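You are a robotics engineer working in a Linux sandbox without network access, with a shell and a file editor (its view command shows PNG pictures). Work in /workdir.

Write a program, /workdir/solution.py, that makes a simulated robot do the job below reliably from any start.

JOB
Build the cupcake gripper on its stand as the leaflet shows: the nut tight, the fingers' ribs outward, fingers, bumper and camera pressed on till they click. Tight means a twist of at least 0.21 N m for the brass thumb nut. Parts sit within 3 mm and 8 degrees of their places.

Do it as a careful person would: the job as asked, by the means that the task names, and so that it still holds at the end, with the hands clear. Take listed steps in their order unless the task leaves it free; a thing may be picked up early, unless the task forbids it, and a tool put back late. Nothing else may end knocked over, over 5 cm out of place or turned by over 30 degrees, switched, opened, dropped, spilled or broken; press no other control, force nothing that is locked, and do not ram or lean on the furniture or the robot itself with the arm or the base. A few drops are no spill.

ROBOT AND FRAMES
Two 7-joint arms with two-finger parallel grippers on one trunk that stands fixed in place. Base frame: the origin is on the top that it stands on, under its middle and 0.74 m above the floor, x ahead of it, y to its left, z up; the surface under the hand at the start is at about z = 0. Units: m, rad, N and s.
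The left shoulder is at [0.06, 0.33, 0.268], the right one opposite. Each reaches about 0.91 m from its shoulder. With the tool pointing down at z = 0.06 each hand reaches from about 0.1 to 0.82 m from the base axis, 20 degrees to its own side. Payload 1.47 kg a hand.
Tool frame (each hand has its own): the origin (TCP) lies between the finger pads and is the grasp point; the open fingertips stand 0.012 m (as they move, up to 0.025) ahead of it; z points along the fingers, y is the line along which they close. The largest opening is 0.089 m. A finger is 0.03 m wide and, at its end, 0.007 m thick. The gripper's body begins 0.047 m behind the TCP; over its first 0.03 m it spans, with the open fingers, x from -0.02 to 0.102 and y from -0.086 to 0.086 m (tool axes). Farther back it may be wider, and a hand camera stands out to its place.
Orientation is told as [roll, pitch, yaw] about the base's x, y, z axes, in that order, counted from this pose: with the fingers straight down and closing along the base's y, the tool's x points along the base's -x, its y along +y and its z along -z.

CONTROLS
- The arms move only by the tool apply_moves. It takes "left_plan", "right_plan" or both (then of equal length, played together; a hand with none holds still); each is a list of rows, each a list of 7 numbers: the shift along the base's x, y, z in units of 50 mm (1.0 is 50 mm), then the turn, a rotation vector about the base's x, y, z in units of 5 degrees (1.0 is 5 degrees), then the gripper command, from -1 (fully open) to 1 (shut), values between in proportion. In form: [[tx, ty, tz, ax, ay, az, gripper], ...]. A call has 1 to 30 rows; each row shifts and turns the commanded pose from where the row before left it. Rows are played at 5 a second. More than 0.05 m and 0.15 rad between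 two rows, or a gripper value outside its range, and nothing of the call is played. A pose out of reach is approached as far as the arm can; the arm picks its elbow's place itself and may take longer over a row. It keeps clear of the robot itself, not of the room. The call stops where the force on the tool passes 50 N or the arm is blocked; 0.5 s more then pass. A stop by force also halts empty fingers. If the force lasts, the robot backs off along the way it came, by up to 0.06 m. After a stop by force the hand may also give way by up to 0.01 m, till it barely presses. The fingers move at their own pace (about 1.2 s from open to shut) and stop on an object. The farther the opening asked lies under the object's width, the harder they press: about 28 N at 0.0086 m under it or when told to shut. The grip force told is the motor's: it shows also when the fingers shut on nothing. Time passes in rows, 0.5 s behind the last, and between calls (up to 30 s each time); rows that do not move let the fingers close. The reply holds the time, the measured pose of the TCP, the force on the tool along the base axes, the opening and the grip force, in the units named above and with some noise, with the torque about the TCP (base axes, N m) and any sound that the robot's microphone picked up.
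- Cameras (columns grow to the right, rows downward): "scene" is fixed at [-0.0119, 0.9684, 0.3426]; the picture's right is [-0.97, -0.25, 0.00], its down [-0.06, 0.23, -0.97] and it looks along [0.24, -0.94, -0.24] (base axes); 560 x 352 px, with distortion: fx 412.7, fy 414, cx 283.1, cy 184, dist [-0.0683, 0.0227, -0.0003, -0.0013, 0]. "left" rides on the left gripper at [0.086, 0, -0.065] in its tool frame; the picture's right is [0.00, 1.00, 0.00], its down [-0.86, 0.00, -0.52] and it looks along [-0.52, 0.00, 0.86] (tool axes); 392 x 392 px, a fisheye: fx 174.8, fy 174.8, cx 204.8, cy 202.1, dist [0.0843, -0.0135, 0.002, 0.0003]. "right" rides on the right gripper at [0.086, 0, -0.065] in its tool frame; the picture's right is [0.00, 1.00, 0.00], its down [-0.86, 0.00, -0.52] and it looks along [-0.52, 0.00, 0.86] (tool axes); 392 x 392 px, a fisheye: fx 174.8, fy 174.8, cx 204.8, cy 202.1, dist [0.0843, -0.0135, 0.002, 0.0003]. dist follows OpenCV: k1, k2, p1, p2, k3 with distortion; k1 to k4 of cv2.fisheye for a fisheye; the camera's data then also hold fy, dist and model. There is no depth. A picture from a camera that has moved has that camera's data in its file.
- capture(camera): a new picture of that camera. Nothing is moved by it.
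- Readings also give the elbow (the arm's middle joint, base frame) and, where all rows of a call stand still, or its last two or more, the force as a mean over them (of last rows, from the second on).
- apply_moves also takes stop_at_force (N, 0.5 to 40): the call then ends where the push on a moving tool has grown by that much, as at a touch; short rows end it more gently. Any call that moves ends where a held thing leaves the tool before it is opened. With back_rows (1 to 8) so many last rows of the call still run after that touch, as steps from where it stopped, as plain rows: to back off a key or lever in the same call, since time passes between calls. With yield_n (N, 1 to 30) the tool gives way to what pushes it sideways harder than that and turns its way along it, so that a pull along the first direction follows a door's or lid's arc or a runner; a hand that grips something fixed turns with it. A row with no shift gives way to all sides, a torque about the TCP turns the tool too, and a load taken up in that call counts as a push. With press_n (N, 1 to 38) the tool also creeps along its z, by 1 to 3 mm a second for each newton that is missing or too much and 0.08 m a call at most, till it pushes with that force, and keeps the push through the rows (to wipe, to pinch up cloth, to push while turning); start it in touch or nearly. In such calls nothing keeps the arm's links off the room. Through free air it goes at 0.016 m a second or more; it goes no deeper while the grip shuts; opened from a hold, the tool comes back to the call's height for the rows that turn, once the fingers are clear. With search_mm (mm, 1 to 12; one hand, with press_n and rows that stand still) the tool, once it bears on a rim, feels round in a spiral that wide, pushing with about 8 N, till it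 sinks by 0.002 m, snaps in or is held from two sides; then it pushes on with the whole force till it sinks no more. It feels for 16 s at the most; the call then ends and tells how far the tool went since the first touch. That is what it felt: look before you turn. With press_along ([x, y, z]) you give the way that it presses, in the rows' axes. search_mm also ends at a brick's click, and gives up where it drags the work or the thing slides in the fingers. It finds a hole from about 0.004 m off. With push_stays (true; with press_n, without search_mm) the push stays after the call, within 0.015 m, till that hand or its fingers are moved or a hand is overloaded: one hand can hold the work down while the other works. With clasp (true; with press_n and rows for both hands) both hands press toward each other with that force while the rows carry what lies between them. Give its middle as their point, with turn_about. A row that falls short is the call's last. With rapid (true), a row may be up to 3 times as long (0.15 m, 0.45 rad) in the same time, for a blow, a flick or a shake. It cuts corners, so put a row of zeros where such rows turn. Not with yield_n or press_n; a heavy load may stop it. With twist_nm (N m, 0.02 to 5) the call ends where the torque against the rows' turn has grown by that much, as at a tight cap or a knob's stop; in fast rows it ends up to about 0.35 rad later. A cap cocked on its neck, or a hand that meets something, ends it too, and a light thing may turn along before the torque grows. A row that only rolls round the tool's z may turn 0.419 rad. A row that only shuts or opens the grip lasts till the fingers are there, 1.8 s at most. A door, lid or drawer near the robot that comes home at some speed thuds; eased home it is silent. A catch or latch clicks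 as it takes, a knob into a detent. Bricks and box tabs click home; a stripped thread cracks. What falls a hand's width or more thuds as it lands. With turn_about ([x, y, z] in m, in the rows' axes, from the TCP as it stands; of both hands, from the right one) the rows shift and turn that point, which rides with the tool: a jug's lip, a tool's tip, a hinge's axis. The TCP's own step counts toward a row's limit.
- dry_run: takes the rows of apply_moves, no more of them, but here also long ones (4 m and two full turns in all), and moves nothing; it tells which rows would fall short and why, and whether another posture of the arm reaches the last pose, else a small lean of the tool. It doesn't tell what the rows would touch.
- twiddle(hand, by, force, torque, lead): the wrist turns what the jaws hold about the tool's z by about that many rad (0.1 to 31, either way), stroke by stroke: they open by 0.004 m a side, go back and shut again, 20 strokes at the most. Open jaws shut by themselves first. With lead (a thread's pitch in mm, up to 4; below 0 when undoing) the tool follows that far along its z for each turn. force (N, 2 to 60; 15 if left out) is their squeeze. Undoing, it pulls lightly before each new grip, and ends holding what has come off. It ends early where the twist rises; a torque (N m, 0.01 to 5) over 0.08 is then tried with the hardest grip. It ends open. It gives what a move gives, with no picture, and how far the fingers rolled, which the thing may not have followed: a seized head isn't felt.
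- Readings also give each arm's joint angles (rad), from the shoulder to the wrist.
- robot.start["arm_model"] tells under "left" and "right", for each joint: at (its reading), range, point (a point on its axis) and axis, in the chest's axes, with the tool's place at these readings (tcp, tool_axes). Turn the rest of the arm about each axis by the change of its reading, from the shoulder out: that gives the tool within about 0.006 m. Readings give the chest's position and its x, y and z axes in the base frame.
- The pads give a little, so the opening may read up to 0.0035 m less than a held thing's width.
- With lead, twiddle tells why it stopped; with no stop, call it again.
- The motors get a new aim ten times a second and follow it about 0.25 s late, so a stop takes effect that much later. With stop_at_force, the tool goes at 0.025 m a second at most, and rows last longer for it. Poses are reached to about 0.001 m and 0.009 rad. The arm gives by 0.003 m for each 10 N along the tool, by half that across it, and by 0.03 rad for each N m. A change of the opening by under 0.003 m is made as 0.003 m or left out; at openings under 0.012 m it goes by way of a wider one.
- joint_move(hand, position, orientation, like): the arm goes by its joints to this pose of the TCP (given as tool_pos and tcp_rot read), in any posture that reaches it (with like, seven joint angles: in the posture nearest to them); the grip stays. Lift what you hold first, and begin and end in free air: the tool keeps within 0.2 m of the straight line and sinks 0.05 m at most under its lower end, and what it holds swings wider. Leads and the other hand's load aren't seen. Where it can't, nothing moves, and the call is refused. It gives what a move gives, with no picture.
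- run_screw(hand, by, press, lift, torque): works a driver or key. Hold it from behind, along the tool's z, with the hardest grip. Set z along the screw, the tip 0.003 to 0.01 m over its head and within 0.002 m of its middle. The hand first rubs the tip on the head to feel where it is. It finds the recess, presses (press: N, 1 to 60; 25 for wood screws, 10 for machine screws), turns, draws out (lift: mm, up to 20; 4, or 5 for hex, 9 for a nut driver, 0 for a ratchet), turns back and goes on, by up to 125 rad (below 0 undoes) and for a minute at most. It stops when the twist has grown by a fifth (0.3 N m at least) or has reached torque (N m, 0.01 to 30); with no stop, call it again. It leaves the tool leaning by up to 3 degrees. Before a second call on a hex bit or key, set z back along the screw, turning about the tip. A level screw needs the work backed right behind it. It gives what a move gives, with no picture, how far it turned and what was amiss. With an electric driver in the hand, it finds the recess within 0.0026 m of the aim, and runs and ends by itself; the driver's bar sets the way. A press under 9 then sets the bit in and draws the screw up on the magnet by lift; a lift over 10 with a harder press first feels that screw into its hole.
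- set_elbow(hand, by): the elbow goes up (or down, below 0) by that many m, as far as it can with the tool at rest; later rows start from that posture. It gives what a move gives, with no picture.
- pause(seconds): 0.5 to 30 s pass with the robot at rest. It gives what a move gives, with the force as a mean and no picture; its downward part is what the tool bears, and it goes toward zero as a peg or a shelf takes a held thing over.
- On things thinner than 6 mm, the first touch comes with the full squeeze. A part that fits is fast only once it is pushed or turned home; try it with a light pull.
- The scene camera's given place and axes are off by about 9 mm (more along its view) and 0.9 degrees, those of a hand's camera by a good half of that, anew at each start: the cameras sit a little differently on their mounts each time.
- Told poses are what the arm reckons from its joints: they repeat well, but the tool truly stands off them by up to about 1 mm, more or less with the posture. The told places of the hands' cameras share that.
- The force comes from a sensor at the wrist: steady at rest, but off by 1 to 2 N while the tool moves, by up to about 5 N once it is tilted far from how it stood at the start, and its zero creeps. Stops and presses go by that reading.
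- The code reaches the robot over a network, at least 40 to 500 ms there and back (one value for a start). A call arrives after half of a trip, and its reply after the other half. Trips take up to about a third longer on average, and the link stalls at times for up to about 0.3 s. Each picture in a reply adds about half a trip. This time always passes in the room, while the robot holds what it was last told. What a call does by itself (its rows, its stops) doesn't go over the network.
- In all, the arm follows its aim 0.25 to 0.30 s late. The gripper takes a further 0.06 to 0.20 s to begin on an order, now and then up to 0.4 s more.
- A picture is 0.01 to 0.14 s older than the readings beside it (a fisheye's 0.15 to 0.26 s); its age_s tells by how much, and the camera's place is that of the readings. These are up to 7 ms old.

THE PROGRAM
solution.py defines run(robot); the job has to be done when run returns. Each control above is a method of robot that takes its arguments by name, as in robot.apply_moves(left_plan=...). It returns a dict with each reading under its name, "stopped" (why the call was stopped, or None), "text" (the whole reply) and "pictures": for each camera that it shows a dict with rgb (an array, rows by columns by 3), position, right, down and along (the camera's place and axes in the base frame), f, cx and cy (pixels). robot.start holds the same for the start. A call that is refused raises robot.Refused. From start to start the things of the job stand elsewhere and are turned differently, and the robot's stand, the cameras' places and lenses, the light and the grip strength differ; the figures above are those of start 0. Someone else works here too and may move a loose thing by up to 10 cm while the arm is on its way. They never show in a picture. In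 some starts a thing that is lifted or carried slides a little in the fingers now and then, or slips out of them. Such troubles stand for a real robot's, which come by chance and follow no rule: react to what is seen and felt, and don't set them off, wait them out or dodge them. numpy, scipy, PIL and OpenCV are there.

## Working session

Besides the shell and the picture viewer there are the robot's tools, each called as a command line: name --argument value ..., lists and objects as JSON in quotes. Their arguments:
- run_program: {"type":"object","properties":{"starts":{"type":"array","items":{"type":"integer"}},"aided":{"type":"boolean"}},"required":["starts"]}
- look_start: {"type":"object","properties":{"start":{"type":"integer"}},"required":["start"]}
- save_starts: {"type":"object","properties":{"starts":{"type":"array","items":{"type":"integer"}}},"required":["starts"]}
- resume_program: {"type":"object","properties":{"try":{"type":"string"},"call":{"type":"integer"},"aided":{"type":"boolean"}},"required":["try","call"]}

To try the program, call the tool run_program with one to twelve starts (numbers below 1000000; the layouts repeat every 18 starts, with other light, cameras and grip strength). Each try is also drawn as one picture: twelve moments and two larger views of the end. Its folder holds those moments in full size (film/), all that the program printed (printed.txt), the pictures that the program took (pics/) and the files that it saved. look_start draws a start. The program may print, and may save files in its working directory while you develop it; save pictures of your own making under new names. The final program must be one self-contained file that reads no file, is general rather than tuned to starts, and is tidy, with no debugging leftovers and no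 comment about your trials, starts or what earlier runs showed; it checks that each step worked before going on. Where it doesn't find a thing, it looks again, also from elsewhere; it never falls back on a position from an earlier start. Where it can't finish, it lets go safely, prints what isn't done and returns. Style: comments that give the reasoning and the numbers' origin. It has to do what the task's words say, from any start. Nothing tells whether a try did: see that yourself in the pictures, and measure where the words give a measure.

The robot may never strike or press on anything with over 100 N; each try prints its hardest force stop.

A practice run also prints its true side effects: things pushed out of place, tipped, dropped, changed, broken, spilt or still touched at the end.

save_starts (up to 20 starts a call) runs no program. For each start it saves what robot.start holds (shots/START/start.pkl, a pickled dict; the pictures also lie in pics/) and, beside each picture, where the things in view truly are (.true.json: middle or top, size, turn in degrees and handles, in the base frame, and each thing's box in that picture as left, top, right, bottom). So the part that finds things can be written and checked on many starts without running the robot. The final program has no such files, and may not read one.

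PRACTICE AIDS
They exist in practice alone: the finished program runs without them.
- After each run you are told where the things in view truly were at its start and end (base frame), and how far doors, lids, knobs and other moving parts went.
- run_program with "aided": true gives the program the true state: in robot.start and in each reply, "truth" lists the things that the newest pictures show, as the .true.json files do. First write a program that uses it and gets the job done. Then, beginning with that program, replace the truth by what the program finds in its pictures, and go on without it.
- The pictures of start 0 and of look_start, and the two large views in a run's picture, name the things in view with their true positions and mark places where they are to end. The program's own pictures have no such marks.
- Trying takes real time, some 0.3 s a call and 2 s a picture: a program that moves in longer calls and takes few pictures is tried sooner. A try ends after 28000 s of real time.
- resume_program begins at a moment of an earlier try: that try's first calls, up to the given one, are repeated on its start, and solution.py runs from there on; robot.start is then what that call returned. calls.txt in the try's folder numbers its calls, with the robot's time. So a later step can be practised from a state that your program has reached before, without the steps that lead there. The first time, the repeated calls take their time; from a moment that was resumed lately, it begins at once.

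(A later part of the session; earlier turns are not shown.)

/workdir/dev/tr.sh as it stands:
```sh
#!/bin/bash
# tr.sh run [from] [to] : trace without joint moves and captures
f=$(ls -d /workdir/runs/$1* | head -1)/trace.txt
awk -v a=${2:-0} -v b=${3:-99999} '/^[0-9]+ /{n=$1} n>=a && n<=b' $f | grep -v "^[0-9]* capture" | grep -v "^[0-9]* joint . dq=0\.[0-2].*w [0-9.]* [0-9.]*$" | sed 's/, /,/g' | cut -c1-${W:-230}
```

run_program --starts '[61,62,63,64,65,66,67,68,69,70,71,72]' --aided true

```text
start 61: the program ran to its end; ended at 1820 s after 1029 calls; force stops 0; side effects: none; picture: runs/032_start61/film.png
truly, at the start (base frame, m): orange cross hub middle [0.731, -0.082, 0.008], turned 177.0 degrees; white finger mount middle [0.874, -0.057, 0.019], turned 133.0 degrees; white finger mount middle [0.664, 0.115, 0.019], turned -169.0 degrees; white finger mount middle [0.616, 0.053, 0.019], turned 16.0 degrees; white finger mount middle [0.588, 0.158, 0.019], turned -153.0 degrees; red clamp disc middle [0.419, 0.008, 0.005], turned 18.0 degrees; brass thumb nut middle [0.36, 0.133, 0.008], turned -32.0 degrees; green palm bumper middle [0.231, 0.116, 0.009], turned 93.0 degrees; black camera middle [0.54, 0.051, 0.012], turned -2.0 degrees; blue finger middle [0.569, -0.139, 0.011], turned -84.0 degrees; blue finger middle [0.493, 0.102, 0.011], turned -119.0 degrees; blue finger middle [0.271, -0.202, 0.011], turned 47.0 degrees; blue finger middle [0.469, -0.123, 0.011], turned -174.0 degrees; cupcake gripper leaflet middle [0.623, -0.301, 0.133], turned 180.0 degrees
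truly, at the end (base frame, m): orange cross hub middle [0.57, -0.04, 0.074], turned -180.0 degrees; white finger mount middle [0.57, 0.002, 0.087], turned 90.0 degrees; white finger mount middle [0.529, -0.039, 0.087], turned -180.0 degrees; white finger mount middle [0.612, -0.04, 0.087], turned 0.0 degrees; white finger mount middle [0.588, 0.158, 0.019], turned -153.0 degrees; red clamp disc middle [0.419, 0.008, 0.005], turned 18.0 degrees; brass thumb nut middle [0.36, 0.133, 0.008], turned -32.0 degrees; green palm bumper middle [0.231, 0.116, 0.009], turned 93.0 degrees; black camera middle [0.54, 0.051, 0.012], turned -2.0 degrees; blue finger middle [0.569, -0.139, 0.011], turned -84.0 degrees; blue finger middle [0.493, 0.102, 0.011], turned -119.0 degrees; blue finger middle [0.271, -0.202, 0.011], turned 47.0 degrees; blue finger middle [0.469, -0.123, 0.011], turned -174.0 degrees
[120] Trying again: the hand touched something on its way in.
[144] Trying again: the hand touched something on its way in.
[169] Trying again: the hand touched something on its way in.
[190] Trying again: the hand touched something on its way in.
[309] Trying again: the place for the mount is taken.
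[379] Trying again: no untried grip is left for the mount.
[401] Trying again: the hand touched something on its way in.
[423] Trying again: the hand touched something on its way in.
[448] Trying again: the hand touched something on its way in.
[469] Trying again: the hand touched something on its way in.
[488] Trying again: no untried grip is left for the mount.
[510] Trying again: the hand touched something on its way in.
[532] Trying again: the hand touched something on its way in.
[557] Trying again: the hand touched something on its way in.
[578] Trying again: the hand touched something on its way in.
[597] Trying again: no untried grip is left for the mount.
[619] Trying again: the hand touched something on its way in.
[641] Trying again: the hand touched something on its way in.
[666] Trying again: the hand touched something on its way in.
[689] Trying again: the hand touched something on its way in.
[708] Trying again: no untried grip is left for the mount.
[730] Trying again: the hand touched something on its way in.
[752] Trying again: the hand touched something on its way in.
[777] Trying again: the hand touched something on its way in.
[798] Trying again: the hand touched something on its way in.
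[817] Trying again: no untried grip is left for the mount.
[839] Trying again: the hand touched something on its way in.
[863] Trying again: the hand touched something on its way in.
[888] Trying again: the hand touched something on its way in.
[909] Trying again: the hand touched something on its way in.
[928] Trying again: no untried grip is left for the mount.
[950] Trying again: the hand touched something on its way in.
[974] Trying again: the hand touched something on its way in.
[999] Trying again: the hand touched something on its way in.
[1022] Trying again: the hand touched something on its way in.
[1022] Not finished: the mount would not go into its place.
[1028] calls 1028 pics 206 cpu 342

start 62: the program ran to its end; ended at 1114 s after 556 calls; force stops 0; side effects: none; picture: runs/032_start62/film.png
truly, at the start (base frame, m): orange cross hub middle [0.366, 0.316, 0.008], turned 178.0 degrees; white finger mount middle [0.073, 0.132, 0.019], turned -53.0 degrees; white finger mount middle [0.15, 0.468, 0.019], turned 101.0 degrees; white finger mount middle [0.222, -0.015, 0.019], turned -172.0 degrees; white finger mount middle [0.243, 0.09, 0.019], turned 20.0 degrees; red clamp disc middle [0.178, -0.134, 0.005], turned -101.0 degrees; brass thumb nut middle [0.407, -0.382, 0.008], turned 25.0 degrees; green palm bumper middle [0.248, -0.308, 0.009], turned -167.0 degrees; black camera middle [0.088, -0.117, 0.012], turned -69.0 degrees; blue finger middle [0.302, -0.187, 0.011], turned 121.0 degrees; blue finger middle [0.38, -0.277, 0.011], turned -26.0 degrees; blue finger middle [0.339, -0.069, 0.011], turned -70.0 degrees; blue finger middle [0.467, -0.189, 0.011], turned 23.0 degrees; cupcake gripper leaflet middle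 [0.609, 0.07, 0.133], turned -90.0 degrees; parts board middle [0.25, 0.305, 0.008], turned -90.0 degrees
truly, at the end (base frame, m): orange cross hub middle [0.34, 0.071, 0.074], turned -179.0 degrees; white finger mount middle [0.341, 0.029, 0.087], turned -89.0 degrees; white finger mount middle [0.34, 0.112, 0.087], turned 91.0 degrees; white finger mount middle [0.298, 0.07, 0.087], turned -179.0 degrees; white finger mount middle [0.382, 0.071, 0.087], turned 1.0 degrees; red clamp disc middle [0.34, 0.07, 0.091], turned -57.0 degrees; brass thumb nut middle [0.34, 0.07, 0.104], turned 65.0 degrees; green palm bumper middle [0.34, 0.07, 0.123], turned -152.0 degrees; black camera middle [0.284, 0.014, 0.062], turned 15.0 degrees; blue finger middle [0.383, 0.071, 0.136], turned 1.0 degrees; blue finger middle [0.34, 0.113, 0.136], turned 91.0 degrees; blue finger middle [0.341, 0.028, 0.136], turned -90.0 degrees; blue finger middle [0.298, 0.07, 0.136], turned -179.0 degrees
[462] Trying again: the jaws shut to 0.0 mm on the finger.
[551] The gripper is built.
[555] calls 555 pics 79 cpu 67

start 63: the program ran to its end; ended at 1261 s after 577 calls; force stops 0; side effects: none; picture: runs/032_start63/film.png
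truly, at the start (base frame, m): orange cross hub middle [0.199, 0.186, 0.008], turned -43.0 degrees; white finger mount middle [0.128, -0.112, 0.019], turned 130.0 degrees; white finger mount middle [0.091, 0.15, 0.019], turned 161.0 degrees; white finger mount middle [0.039, -0.151, 0.019], turned 113.0 degrees; white finger mount middle [0.26, 0.079, 0.019], turned 101.0 degrees; red clamp disc middle [0.266, -0.226, 0.005], turned -180.0 degrees; brass thumb nut middle [0.398, 0.035, 0.008], turned 6.0 degrees; green palm bumper middle [0.443, -0.355, 0.009], turned 12.0 degrees; black camera middle [0.383, -0.289, 0.012], turned 21.0 degrees; blue finger middle [0.212, -0.122, 0.011], turned -146.0 degrees; blue finger middle [0.36, -0.155, 0.011], turned 124.0 degrees; blue finger middle [0.426, -0.08, 0.011], turned 129.0 degrees; blue finger middle [0.527, -0.206, 0.011], turned 116.0 degrees; cupcake gripper leaflet middle [0.487, 0.162, 0.133], turned -45.0 degrees; parts board middle [0.067, 0.074, 0.008], turned -45.0 degrees
truly, at the end (base frame, m): orange cross hub middle [0.297, -0.028, 0.074], turned -45.0 degrees; white finger mount middle [0.268, 0.0, 0.087], turned 135.0 degrees; white finger mount middle [0.268, -0.057, 0.087], turned -135.0 degrees; white finger mount middle [0.327, -0.058, 0.087], turned -45.0 degrees; white finger mount middle [0.327, 0.001, 0.087], turned 45.0 degrees; red clamp disc middle [0.297, -0.028, 0.091], turned -177.0 degrees; brass thumb nut middle [0.297, -0.028, 0.104], turned -6.0 degrees; green palm bumper middle [0.297, -0.028, 0.123], turned 72.0 degrees; black camera middle [0.297, -0.107, 0.062], turned 0.0 degrees; blue finger middle [0.328, -0.058, 0.136], turned -45.0 degrees; blue finger middle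 [0.267, 0.001, 0.136], turned 135.0 degrees; blue finger middle [0.268, -0.058, 0.136], turned -135.0 degrees; blue finger middle [0.327, 0.002, 0.136], turned 45.0 degrees
[129] Trying again: the jaws shut to 0.0 mm on the mount.
[572] The gripper is built.
[577] calls 577 pics 77 cpu 62

start 64: the program ran to its end; ended at 1494 s after 641 calls; force stops 0; side effects: none; picture: runs/032_start64/film.png
truly, at the start (base frame, m): orange cross hub middle [0.73, -0.107, 0.008], turned 162.0 degrees; white finger mount middle [0.675, 0.125, 0.019], turned 172.0 degrees; white finger mount middle [0.9, -0.154, 0.019], turned 87.0 degrees; white finger mount middle [0.46, -0.061, 0.019], turned 77.0 degrees; white finger mount middle [0.818, 0.188, 0.019], turned -7.0 degrees; red clamp disc middle [0.19, -0.291, 0.005], turned 53.0 degrees; brass thumb nut middle [0.382, 0.079, 0.008], turned 57.0 degrees; green palm bumper middle [0.334, -0.143, 0.009], turned 175.0 degrees; black camera middle [0.341, -0.059, 0.012], turned -174.0 degrees; blue finger middle [0.502, 0.236, 0.011], turned -59.0 degrees; blue finger middle [0.143, -0.07, 0.011], turned 17.0 degrees; blue finger middle [0.233, -0.017, 0.011], turned 35.0 degrees; blue finger middle [0.396, -0.036, 0.011], turned -177.0 degrees; cupcake gripper leaflet middle [0.572, -0.312, 0.133], turned -180.0 degrees
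truly, at the end (base frame, m): orange cross hub middle [0.57, -0.04, 0.074], turned 180.0 degrees; white finger mount middle [0.57, 0.001, 0.087], turned 90.0 degrees; white finger mount middle [0.57, -0.082, 0.087], turned -91.0 degrees; white finger mount middle [0.529, -0.041, 0.087], turned 179.0 degrees; white finger mount middle [0.612, -0.041, 0.087], turned 0.0 degrees; red clamp disc middle [0.57, -0.04, 0.091], turned 99.0 degrees; brass thumb nut middle [0.57, -0.04, 0.104], turned 3.0 degrees; green palm bumper middle [0.57, -0.04, 0.123], turned -166.0 degrees; black camera middle [0.514, 0.016, 0.062], turned 37.0 degrees; blue finger middle [0.528, -0.041, 0.136], turned 180.0 degrees; blue finger middle [0.57, -0.083, 0.136], turned -90.0 degrees; blue finger middle [0.613, -0.041, 0.136], turned -1.0 degrees; blue finger middle [0.57, 0.001, 0.136], turned 90.0 degrees
[138] Trying again: the mount is not where it was.
[513] Trying again: the finger has slid by 11 mm in the jaws.
[634] The gripper is built.
[640] calls 640 pics 89 cpu 81

start 65: the program ran to its end; ended at 2018 s after 830 calls; force stops 0; side effects: none; picture: runs/032_start65/film.png
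truly, at the start (base frame, m): orange cross hub middle [0.161, 0.173, 0.008], turned 51.0 degrees; white finger mount middle [0.13, -0.069, 0.019], turned -108.0 degrees; white finger mount middle [0.129, -0.162, 0.019], turned -62.0 degrees; white finger mount middle [0.184, -0.035, 0.019], turned -53.0 degrees; red clamp disc middle [0.337, -0.066, 0.005], turned 100.0 degrees; brass thumb nut middle [0.66, -0.021, 0.008], turned 98.0 degrees; green palm bumper middle [0.338, -0.223, 0.009], turned 27.0 degrees; black camera middle [0.443, -0.193, 0.012], turned 23.0 degrees; blue finger middle [0.221, -0.121, 0.011], turned 169.0 degrees; blue finger middle [0.561, -0.159, 0.011], turned -48.0 degrees; blue finger middle [0.454, -0.364, 0.011], turned -27.0 degrees; blue finger middle [0.414, -0.008, 0.011], turned -49.0 degrees; cupcake gripper leaflet middle [0.452, 0.197, 0.133], turned -45.0 degrees
truly, at the end (base frame, m): orange cross hub middle [0.262, 0.007, 0.074], turned 45.0 degrees; white finger mount middle [0.232, -0.022, 0.087], turned -135.0 degrees; white finger mount middle [0.291, 0.037, 0.087], turned 45.0 degrees; white finger mount middle [0.291, -0.022, 0.087], turned -45.0 degrees; red clamp disc middle [0.261, 0.007, 0.091], turned 101.0 degrees; brass thumb nut middle [0.262, 0.007, 0.104], turned 93.0 degrees; green palm bumper middle [0.262, 0.007, 0.123], turned 22.0 degrees; black camera middle [0.262, -0.072, 0.062], turned 30.0 degrees; blue finger middle [0.292, -0.023, 0.136], turned -45.0 degrees; blue finger middle [0.292, 0.037, 0.136], turned 45.0 degrees; blue finger middle [0.232, 0.038, 0.136], turned 136.0 degrees; blue finger middle [0.232, -0.023, 0.136], turned -135.0 degrees
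[447] Trying again: the finger is not where it was.
[451] Trying again: the finger is not where it was.
[824] The gripper is built.
[829] calls 829 pics 134 cpu 189

start 66: the program ran to its end; ended at 1173 s after 577 calls; force stops 0; side effects: none; picture: runs/032_start66/film.png
truly, at the start (base frame, m): orange cross hub middle [0.495, 0.158, 0.008], turned 102.0 degrees; white finger mount middle [0.49, 0.488, 0.019], turned -155.0 degrees; white finger mount middle [0.374, 0.328, 0.019], turned -97.0 degrees; white finger mount middle [0.692, 0.241, 0.019], turned 170.0 degrees; white finger mount middle [0.282, 0.031, 0.019], turned -127.0 degrees; red clamp disc middle [0.297, 0.175, 0.005], turned 33.0 degrees; brass thumb nut middle [0.232, 0.246, 0.008], turned -56.0 degrees; green palm bumper middle [0.216, 0.107, 0.009], turned -168.0 degrees; black camera middle [0.2, -0.23, 0.012], turned 80.0 degrees; blue finger middle [0.33, -0.027, 0.011], turned -158.0 degrees; blue finger middle [0.022, 0.188, 0.011], turned 106.0 degrees; blue finger middle [0.016, -0.131, 0.011], turned -112.0 degrees; blue finger middle [0.209, -0.074, 0.011], turned 28.0 degrees; cupcake gripper leaflet middle [0.551, -0.098, 0.133], turned -135.0 degrees; parts board middle [0.463, 0.322, 0.008], turned -135.0 degrees
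truly, at the end (base frame, m): orange cross hub middle [0.361, 0.092, 0.074], turned 134.0 degrees; white finger mount middle [0.391, 0.121, 0.087], turned 45.0 degrees; white finger mount middle [0.332, 0.063, 0.087], turned -135.0 degrees; white finger mount middle [0.332, 0.122, 0.087], turned 134.0 degrees; white finger mount middle [0.39, 0.062, 0.087], turned -46.0 degrees; red clamp disc middle [0.36, 0.092, 0.091], turned 68.0 degrees; brass thumb nut middle [0.361, 0.092, 0.104], turned -129.0 degrees; green palm bumper middle [0.361, 0.092, 0.123], turned -170.0 degrees; black camera middle [0.281, 0.092, 0.062], turned -89.0 degrees; blue finger middle [0.332, 0.123, 0.136], turned 134.0 degrees; blue finger middle [0.391, 0.061, 0.136], turned -46.0 degrees; blue finger middle [0.392, 0.121, 0.136], turned 44.0 degrees; blue finger middle [0.331, 0.062, 0.136], turned -135.0 degrees
[542] Trying again: the camera is not where it was.
[570] The gripper is built.
[576] calls 576 pics 80 cpu 84

start 67: the program ran to its end; ended at 1092 s after 535 calls; force stops 0; side effects: none; picture: runs/032_start67/film.png
truly, at the start (base frame, m): orange cross hub middle [0.397, 0.107, 0.008], turned -42.0 degrees; white finger mount middle [0.334, 0.277, 0.019], turned 19.0 degrees; white finger mount middle [0.541, 0.256, 0.019], turned -89.0 degrees; white finger mount middle [0.177, 0.175, 0.019], turned -5.0 degrees; white finger mount middle [0.428, -0.031, 0.019], turned 65.0 degrees; red clamp disc middle [0.571, -0.363, 0.005], turned 99.0 degrees; brass thumb nut middle [0.296, -0.234, 0.008], turned -95.0 degrees; green palm bumper middle [0.411, -0.287, 0.009], turned -170.0 degrees; black camera middle [0.23, 0.002, 0.012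], turned 175.0 degrees; blue finger middle [0.202, -0.109, 0.011], turned 61.0 degrees; blue finger middle [0.399, -0.183, 0.011], turned 19.0 degrees; blue finger middle [0.329, -0.151, 0.011], turned -147.0 degrees; blue finger middle [0.15, -0.232, 0.011], turned -135.0 degrees; parts board middle [0.25, 0.205, 0.008], turned -90.0 degrees; cupcake gripper leaflet middle [0.609, -0.03, 0.133], turned -90.0 degrees
truly, at the end (base frame, m): orange cross hub middle [0.34, -0.03, 0.074], turned -90.0 degrees; white finger mount middle [0.341, -0.071, 0.087], turned -90.0 degrees; white finger mount middle [0.299, -0.03, 0.087], turned 180.0 degrees; white finger mount middle [0.382, -0.03, 0.087], turned 1.0 degrees; white finger mount middle [0.341, 0.011, 0.087], turned 90.0 degrees; red clamp disc middle [0.341, -0.03, 0.091], turned 145.0 degrees; brass thumb nut middle [0.34, -0.03, 0.104], turned -114.0 degrees; green palm bumper middle [0.34, -0.03, 0.123], turned -156.0 degrees; black camera middle [0.284, -0.086, 0.062], turned -36.0 degrees; blue finger middle [0.383, -0.03, 0.136], turned 0.0 degrees; blue finger middle [0.298, -0.03, 0.136], turned -179.0 degrees; blue finger middle [0.341, -0.072, 0.136], turned -90.0 degrees; blue finger middle [0.341, 0.012, 0.136], turned 90.0 degrees
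[531] The gripper is built.
[535] calls 535 pics 82 cpu 74

start 68: the program ran to its end; ended at 1302 s after 596 calls; force stops 0; side effects: none; picture: runs/032_start68/film.png
truly, at the start (base frame, m): orange cross hub middle [0.392, 0.194, 0.008], turned 143.0 degrees; white finger mount middle [0.094, 0.015, 0.019], turned 59.0 degrees; white finger mount middle [0.173, 0.156, 0.019], turned -53.0 degrees; white finger mount middle [0.156, -0.024, 0.019], turned 95.0 degrees; white finger mount middle [0.233, -0.088, 0.019], turned 134.0 degrees; red clamp disc middle [0.259, -0.255, 0.005], turned -26.0 degrees; brass thumb nut middle [0.379, -0.537, 0.008], turned 56.0 degrees; green palm bumper middle [0.442, -0.355, 0.009], turned -137.0 degrees; black camera middle [0.122, -0.098, 0.012], turned 88.0 degrees; blue finger middle [0.45, -0.201, 0.011], turned 0.0 degrees; blue finger middle [0.143, -0.223, 0.011], turned -27.0 degrees; blue finger middle [0.449, -0.106, 0.011], turned 156.0 degrees; blue finger middle [0.357, -0.302, 0.011], turned -124.0 degrees; cupcake gripper leaflet middle [0.605, -0.101, 0.133], turned -87.0 degrees; parts board middle [0.25, 0.105, 0.008], turned -90.0 degrees
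truly, at the end (base frame, m): orange cross hub middle [0.34, -0.13, 0.074], turned 91.0 degrees; white finger mount middle [0.382, -0.129, 0.087], turned 1.0 degrees; white finger mount middle [0.341, -0.172, 0.087], turned -89.0 degrees; white finger mount middle [0.299, -0.13, 0.087], turned -179.0 degrees; white finger mount middle [0.34, -0.088, 0.087], turned 90.0 degrees; red clamp disc middle [0.34, -0.13, 0.091], turned -13.0 degrees; brass thumb nut middle [0.34, -0.13, 0.104], turned 99.0 degrees; green palm bumper middle [0.34, -0.13, 0.123], turned -91.0 degrees; black camera middle [0.284, -0.186, 0.062], turned 18.0 degrees; blue finger middle [0.298, -0.13, 0.136], turned -180.0 degrees; blue finger middle [0.34, -0.087, 0.136], turned 91.0 degrees; blue finger middle [0.341, -0.173, 0.136], turned -89.0 degrees; blue finger middle [0.383, -0.129, 0.136], turned 0.0 degrees
[84] Trying again: the mount is not where it was.
[591] The gripper is built.
[596] calls 596 pics 90 cpu 86

start 69: the program ran to its end; ended at 1592 s after 740 calls; force stops 1, the hardest at 50 N; side effects: none; picture: runs/032_start69/film.png
truly, at the start (base frame, m): orange cross hub middle [0.288, 0.044, 0.008], turned 176.0 degrees; white finger mount middle [0.1, -0.198, 0.019], turned -172.0 degrees; white finger mount middle [0.138, 0.207, 0.019], turned 90.0 degrees; white finger mount middle [0.045, 0.141, 0.019], turned -59.0 degrees; white finger mount middle [0.019, -0.183, 0.019], turned -98.0 degrees; red clamp disc middle [0.71, -0.155, 0.005], turned -146.0 degrees; brass thumb nut middle [0.226, -0.184, 0.008], turned -118.0 degrees; green palm bumper middle [0.549, -0.393, 0.009], turned 172.0 degrees; black camera middle [0.581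, -0.217, 0.012], turned 129.0 degrees; blue finger middle [0.607, -0.508, 0.011], turned -86.0 degrees; blue finger middle [0.518, -0.231, 0.011], turned 41.0 degrees; blue finger middle [0.782, -0.242, 0.011], turned 21.0 degrees; blue finger middle [0.405, -0.537, 0.011], turned -167.0 degrees; parts board middle [0.173, -0.032, 0.008], turned -45.0 degrees; cupcake gripper leaflet middle [0.571, 0.072, 0.133], turned -45.0 degrees
truly, at the end (base frame, m): orange cross hub middle [0.403, -0.135, 0.074], turned 134.0 degrees; white finger mount middle [0.373, -0.164, 0.087], turned -136.0 degrees; white finger mount middle [0.432, -0.165, 0.087], turned -46.0 degrees; white finger mount middle [0.433, -0.106, 0.087], turned 45.0 degrees; white finger mount middle [0.374, -0.106, 0.087], turned 134.0 degrees; red clamp disc middle [0.403, -0.135, 0.091], turned -20.0 degrees; green palm bumper middle [0.403, -0.134, 0.123], turned -160.0 degrees; black camera middle [0.403, -0.214, 0.062], turned -123.0 degrees; blue finger middle [0.434, -0.105, 0.136], turned 44.0 degrees; blue finger middle [0.433, -0.166, 0.136], turned -45.0 degrees; blue finger middle [0.373, -0.105, 0.136], turned 134.0 degrees; blue finger middle [0.373, -0.165, 0.136], turned -136.0 degrees; scrap tray middle [-0.332, 0.672, 0.015], turned -45.0 degrees
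[68] Trying again: the left arm stopped on its way: it fell short.
[71] Trying again: the left arm stopped on its way: it fell short.
[193] Trying again: the right arm stopped on its way: stopped (right hand): the held thing left the tool; the commanded pose is now the measured one.
[389] Trying again: the finger has slid by 12 mm in the jaws.
[437] Trying again: the right arm stopped on its way: stopped (right hand): the force on the tool passed its limit at 50 N (the readings are from after the stop); the commanded pose is now the measured one.
[450] Trying again: the finger is not where it was.
[462] Trying again: the finger is not where it was.
[475] Trying again: the finger is not where it was.
[479] Trying again: the finger is not where it was.
[492] Trying again: the finger is not where it was.
[497] Trying again: the finger is not where it was.
[734] The gripper is built.
[738] calls 738 pics 100 cpu 126

start 70: the program ran to its end; ended at 1484 s after 684 calls; force stops 0; side effects: none; picture: runs/032_start70/film.png
truly, at the start (base frame, m): orange cross hub middle [0.447, 0.127, 0.008], turned -170.0 degrees; white finger mount middle [0.188, 0.138, 0.019], turned -18.0 degrees; white finger mount middle [0.138, 0.016, 0.019], turned 88.0 degrees; white finger mount middle [0.337, 0.22, 0.019], turned -100.0 degrees; white finger mount middle [0.186, -0.247, 0.019], turned -95.0 degrees; red clamp disc middle [0.245, -0.433, 0.005], turned 115.0 degrees; brass thumb nut middle [0.434, -0.335, 0.008], turned -132.0 degrees; green palm bumper middle [0.164, -0.341, 0.009], turned 14.0 degrees; black camera middle [0.302, -0.287, 0.012], turned -103.0 degrees; blue finger middle [0.367, -0.473, 0.011], turned 89.0 degrees; blue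 finger middle [0.441, -0.188, 0.011], turned -11.0 degrees; blue finger middle [0.156, -0.138, 0.011], turned -174.0 degrees; blue finger middle [0.356, -0.358, 0.011], turned 8.0 degrees; parts board middle [0.25, 0.055, 0.008], turned -90.0 degrees; cupcake gripper leaflet middle [0.59, -0.182, 0.133], turned -90.0 degrees
truly, at the end (base frame, m): orange cross hub middle [0.34, -0.18, 0.074], turned 180.0 degrees; white finger mount middle [0.34, -0.138, 0.087], turned 90.0 degrees; white finger mount middle [0.381, -0.18, 0.087], turned 0.0 degrees; white finger mount middle [0.298, -0.179, 0.087], turned -180.0 degrees; white finger mount middle [0.34, -0.221, 0.087], turned -90.0 degrees; red clamp disc middle [0.34, -0.18, 0.091], turned -144.0 degrees; green palm bumper middle [0.34, -0.18, 0.123], turned 29.0 degrees; black camera middle [0.284, -0.236, 0.062], turned -53.0 degrees; blue finger middle [0.297, -0.179, 0.136], turned -180.0 degrees; blue finger middle [0.34, -0.222, 0.136], turned -90.0 degrees; blue finger middle [0.382, -0.18, 0.136], turned 0.0 degrees; blue finger middle [0.34, -0.137, 0.136], turned 90.0 degrees
[64] Trying again: the hub did not go home.
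[301] Trying again: the arm fell short.
[312] Trying again: the arm fell short.
[680] The gripper is built.
[684] calls 684 pics 93 cpu 86

start 71: the program ran to its end; ended at 1257 s after 560 calls; force stops 0; side effects: none; picture: runs/032_start71/film.png
truly, at the start (base frame, m): orange cross hub middle [0.346, 0.283, 0.008], turned -117.0 degrees; white finger mount middle [0.075, 0.142, 0.019], turned -25.0 degrees; white finger mount middle [0.344, 0.423, 0.019], turned 31.0 degrees; white finger mount middle [0.138, 0.185, 0.019], turned 93.0 degrees; white finger mount middle [0.103, 0.433, 0.019], turned 29.0 degrees; red clamp disc middle [0.355, -0.122, 0.005], turned -151.0 degrees; brass thumb nut middle [0.229, 0.002, 0.008], turned -169.0 degrees; green palm bumper middle [0.2, -0.061, 0.009], turned 157.0 degrees; black camera middle [0.016, -0.122, 0.012], turned -158.0 degrees; blue finger middle [0.262, -0.212, 0.011], turned 63.0 degrees; blue finger middle [0.123, -0.054, 0.011], turned -56.0 degrees; blue finger middle [0.418, 0.032, 0.011], turned -1.0 degrees; blue finger middle [0.301, -0.021, 0.011], turned -18.0 degrees; cupcake gripper leaflet middle [0.559, 0.12, 0.133], turned -90.0 degrees; parts board middle [0.2, 0.355, 0.008], turned -90.0 degrees
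truly, at the end (base frame, m): orange cross hub middle [0.29, 0.121, 0.074], turned -90.0 degrees; white finger mount middle [0.291, 0.079, 0.087], turned -90.0 degrees; white finger mount middle [0.332, 0.121, 0.087], turned 0.0 degrees; white finger mount middle [0.249, 0.121, 0.087], turned -179.0 degrees; white finger mount middle [0.291, 0.163, 0.087], turned 90.0 degrees; red clamp disc middle [0.289, 0.12, 0.091], turned -153.0 degrees; brass thumb nut middle [0.29, 0.12, 0.104], turned 83.0 degrees; green palm bumper middle [0.29, 0.12, 0.123], turned 167.0 degrees; black camera middle [0.234, 0.064, 0.062], turned -137.0 degrees; blue finger middle [0.291, 0.163, 0.136], turned 90.0 degrees; blue finger middle [0.249, 0.121, 0.136], turned -179.0 degrees; blue finger middle [0.333, 0.121, 0.136], turned 0.0 degrees; blue finger middle [0.291, 0.078, 0.136], turned -90.0 degrees
[555] The gripper is built.
[560] calls 560 pics 79 cpu 78

start 72: the program ran to its end; ended at 1191 s after 608 calls; force stops 0; side effects: none; picture: runs/032_start72/film.png
truly, at the start (base frame, m): orange cross hub middle [0.393, 0.222, 0.008], turned 82.0 degrees; white finger mount middle [0.118, 0.465, 0.019], turned -123.0 degrees; white finger mount middle [0.351, 0.345, 0.019], turned 111.0 degrees; white finger mount middle [0.454, 0.088, 0.019], turned 90.0 degrees; white finger mount middle [0.196, 0.14, 0.019], turned 57.0 degrees; red clamp disc middle [0.116, -0.035, 0.005], turned -21.0 degrees; brass thumb nut middle [0.506, -0.17, 0.008], turned 98.0 degrees; green palm bumper middle [0.423, -0.167, 0.009], turned 175.0 degrees; black camera middle [0.429, -0.019, 0.012], turned -115.0 degrees; blue finger middle [0.129, 0.041, 0.011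], turned -88.0 degrees; blue finger middle [0.351, -0.359, 0.011], turned 60.0 degrees; blue finger middle [0.33, -0.051, 0.011], turned -160.0 degrees; blue finger middle [0.216, -0.102, 0.011], turned 107.0 degrees; parts board middle [0.25, 0.305, 0.008], turned -90.0 degrees; cupcake gripper leaflet middle [0.608, 0.083, 0.133], turned -90.0 degrees
truly, at the end (base frame, m): orange cross hub middle [0.34, 0.07, 0.074], turned 90.0 degrees; white finger mount middle [0.299, 0.069, 0.087], turned -180.0 degrees; white finger mount middle [0.34, 0.028, 0.087], turned -90.0 degrees; white finger mount middle [0.34, 0.112, 0.087], turned 90.0 degrees; white finger mount middle [0.382, 0.07, 0.087], turned 0.0 degrees; red clamp disc middle [0.34, 0.07, 0.091], turned 56.0 degrees; brass thumb nut middle [0.34, 0.07, 0.104], turned 102.0 degrees; green palm bumper middle [0.34, 0.07, 0.123], turned -167.0 degrees; black camera middle [0.284, 0.014, 0.062], turned -15.0 degrees; blue finger middle [0.383, 0.07, 0.136], turned 0.0 degrees; blue finger middle [0.34, 0.112, 0.136], turned 90.0 degrees; blue finger middle [0.341, 0.027, 0.136], turned -90.0 degrees; blue finger middle [0.298, 0.069, 0.136], turned -179.0 degrees
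[582] Trying again: the camera is not where it was.
[604] The gripper is built.
[608] calls 608 pics 86 cpu 65
```

```bash
cd /workdir && ls && ls runs 2>/dev/null | tail -30; cat dev/t.sh; cat tmp/touch.py; wc -l src/*
```

```text
bak
dev
pics
runs
shots
solution.py
src
start0
tmp
025_start48
026_start48
026_start49
026_start51
026_start52
026_start53
026_start54
026_start55
026_start56
026_start57
026_start58
026_start59
026_start60
027_start60
028_start60
029_start60
030_start60
031_start57
032_start61
032_start62
032_start63
032_start64
032_start65
032_start66
032_start67
032_start68
032_start69
032_start70
032_start71
032_start72
#!/bin/bash
W=330 /workdir/dev/tr.sh $1 $2 $3 | sed 's/ r \[[^]]*\]//; s/Tz [-0-9.]*//; s/the right tool went since the first touch/went/; s/the left tool went since the first touch/went/; s/press_=\[0,0,-1\] //; s/apply //; s/stop_a=/s/; s/ d=\[0.0,0.0,0.0\]//; s/ g=[-0-9.]*//; s/ (right hand)//; s/ (left hand)//; s/hardest press of.*far: [0-9]*//' | grep -v "^[0-9]* joint" | cut -c1-${W:-170}
exec(open('dev/rep.py').read())
import re,sys
run=sys.argv[1]; D=loadrun(run)
for n in map(int,sys.argv[2:]):
    l=[l for l in open(glob.glob(f'runs/{run}*')[0]+'/trace.txt') if l.startswith(f'{n} ')][0]
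    m=re.match(r'(\d+) \w+ (.) .* p (\[.*?\]) r (\[.*?\]) .* w ([0-9.]+) (.*)',l)
    T=frame(Rotation.from_euler('xyz',np.radians(eval(m[4]))).as_matrix()@FINGERS_DOWN,np.array(eval(m[3]))/1000)
    e=max((e for e in D['log'] if e['n']<=n),key=lambda e:e['n']); j=job_at(e['state'])
    P=hand_points(float(m[5])/1000)[0]; H=carried(T,P); print(n,'table',round(H[:,2].min()*1000,1),(P[H[:,2].argmin()]*1000).round())
    for t in j.scene.things()+truth_parts(e):
        d=t.distance(H)
        if d.min()<0.012: print('  ',getattr(t,'kind',None) and t.kind.name,'true' if getattr(t,'seen_from',1)==0 else '',(t.middle*1000).round(),round(d.min()*1000,1),(P[d.argmin()]*1000).round(),(H[d.argmin()]*1000).round())
     1 src/00_head.py
   152 src/10_geometry.py
    78 src/20_shapes.py
   107 src/25_kinds.py
   157 src/30_view.py
   106 src/35_fit.py
   167 src/40_finders.py
   166 src/45_scene.py
   286 src/50_arm.py
   275 src/60_plan.py
   105 src/70_body.py
   547 src/80_job.py
  2147 total
```

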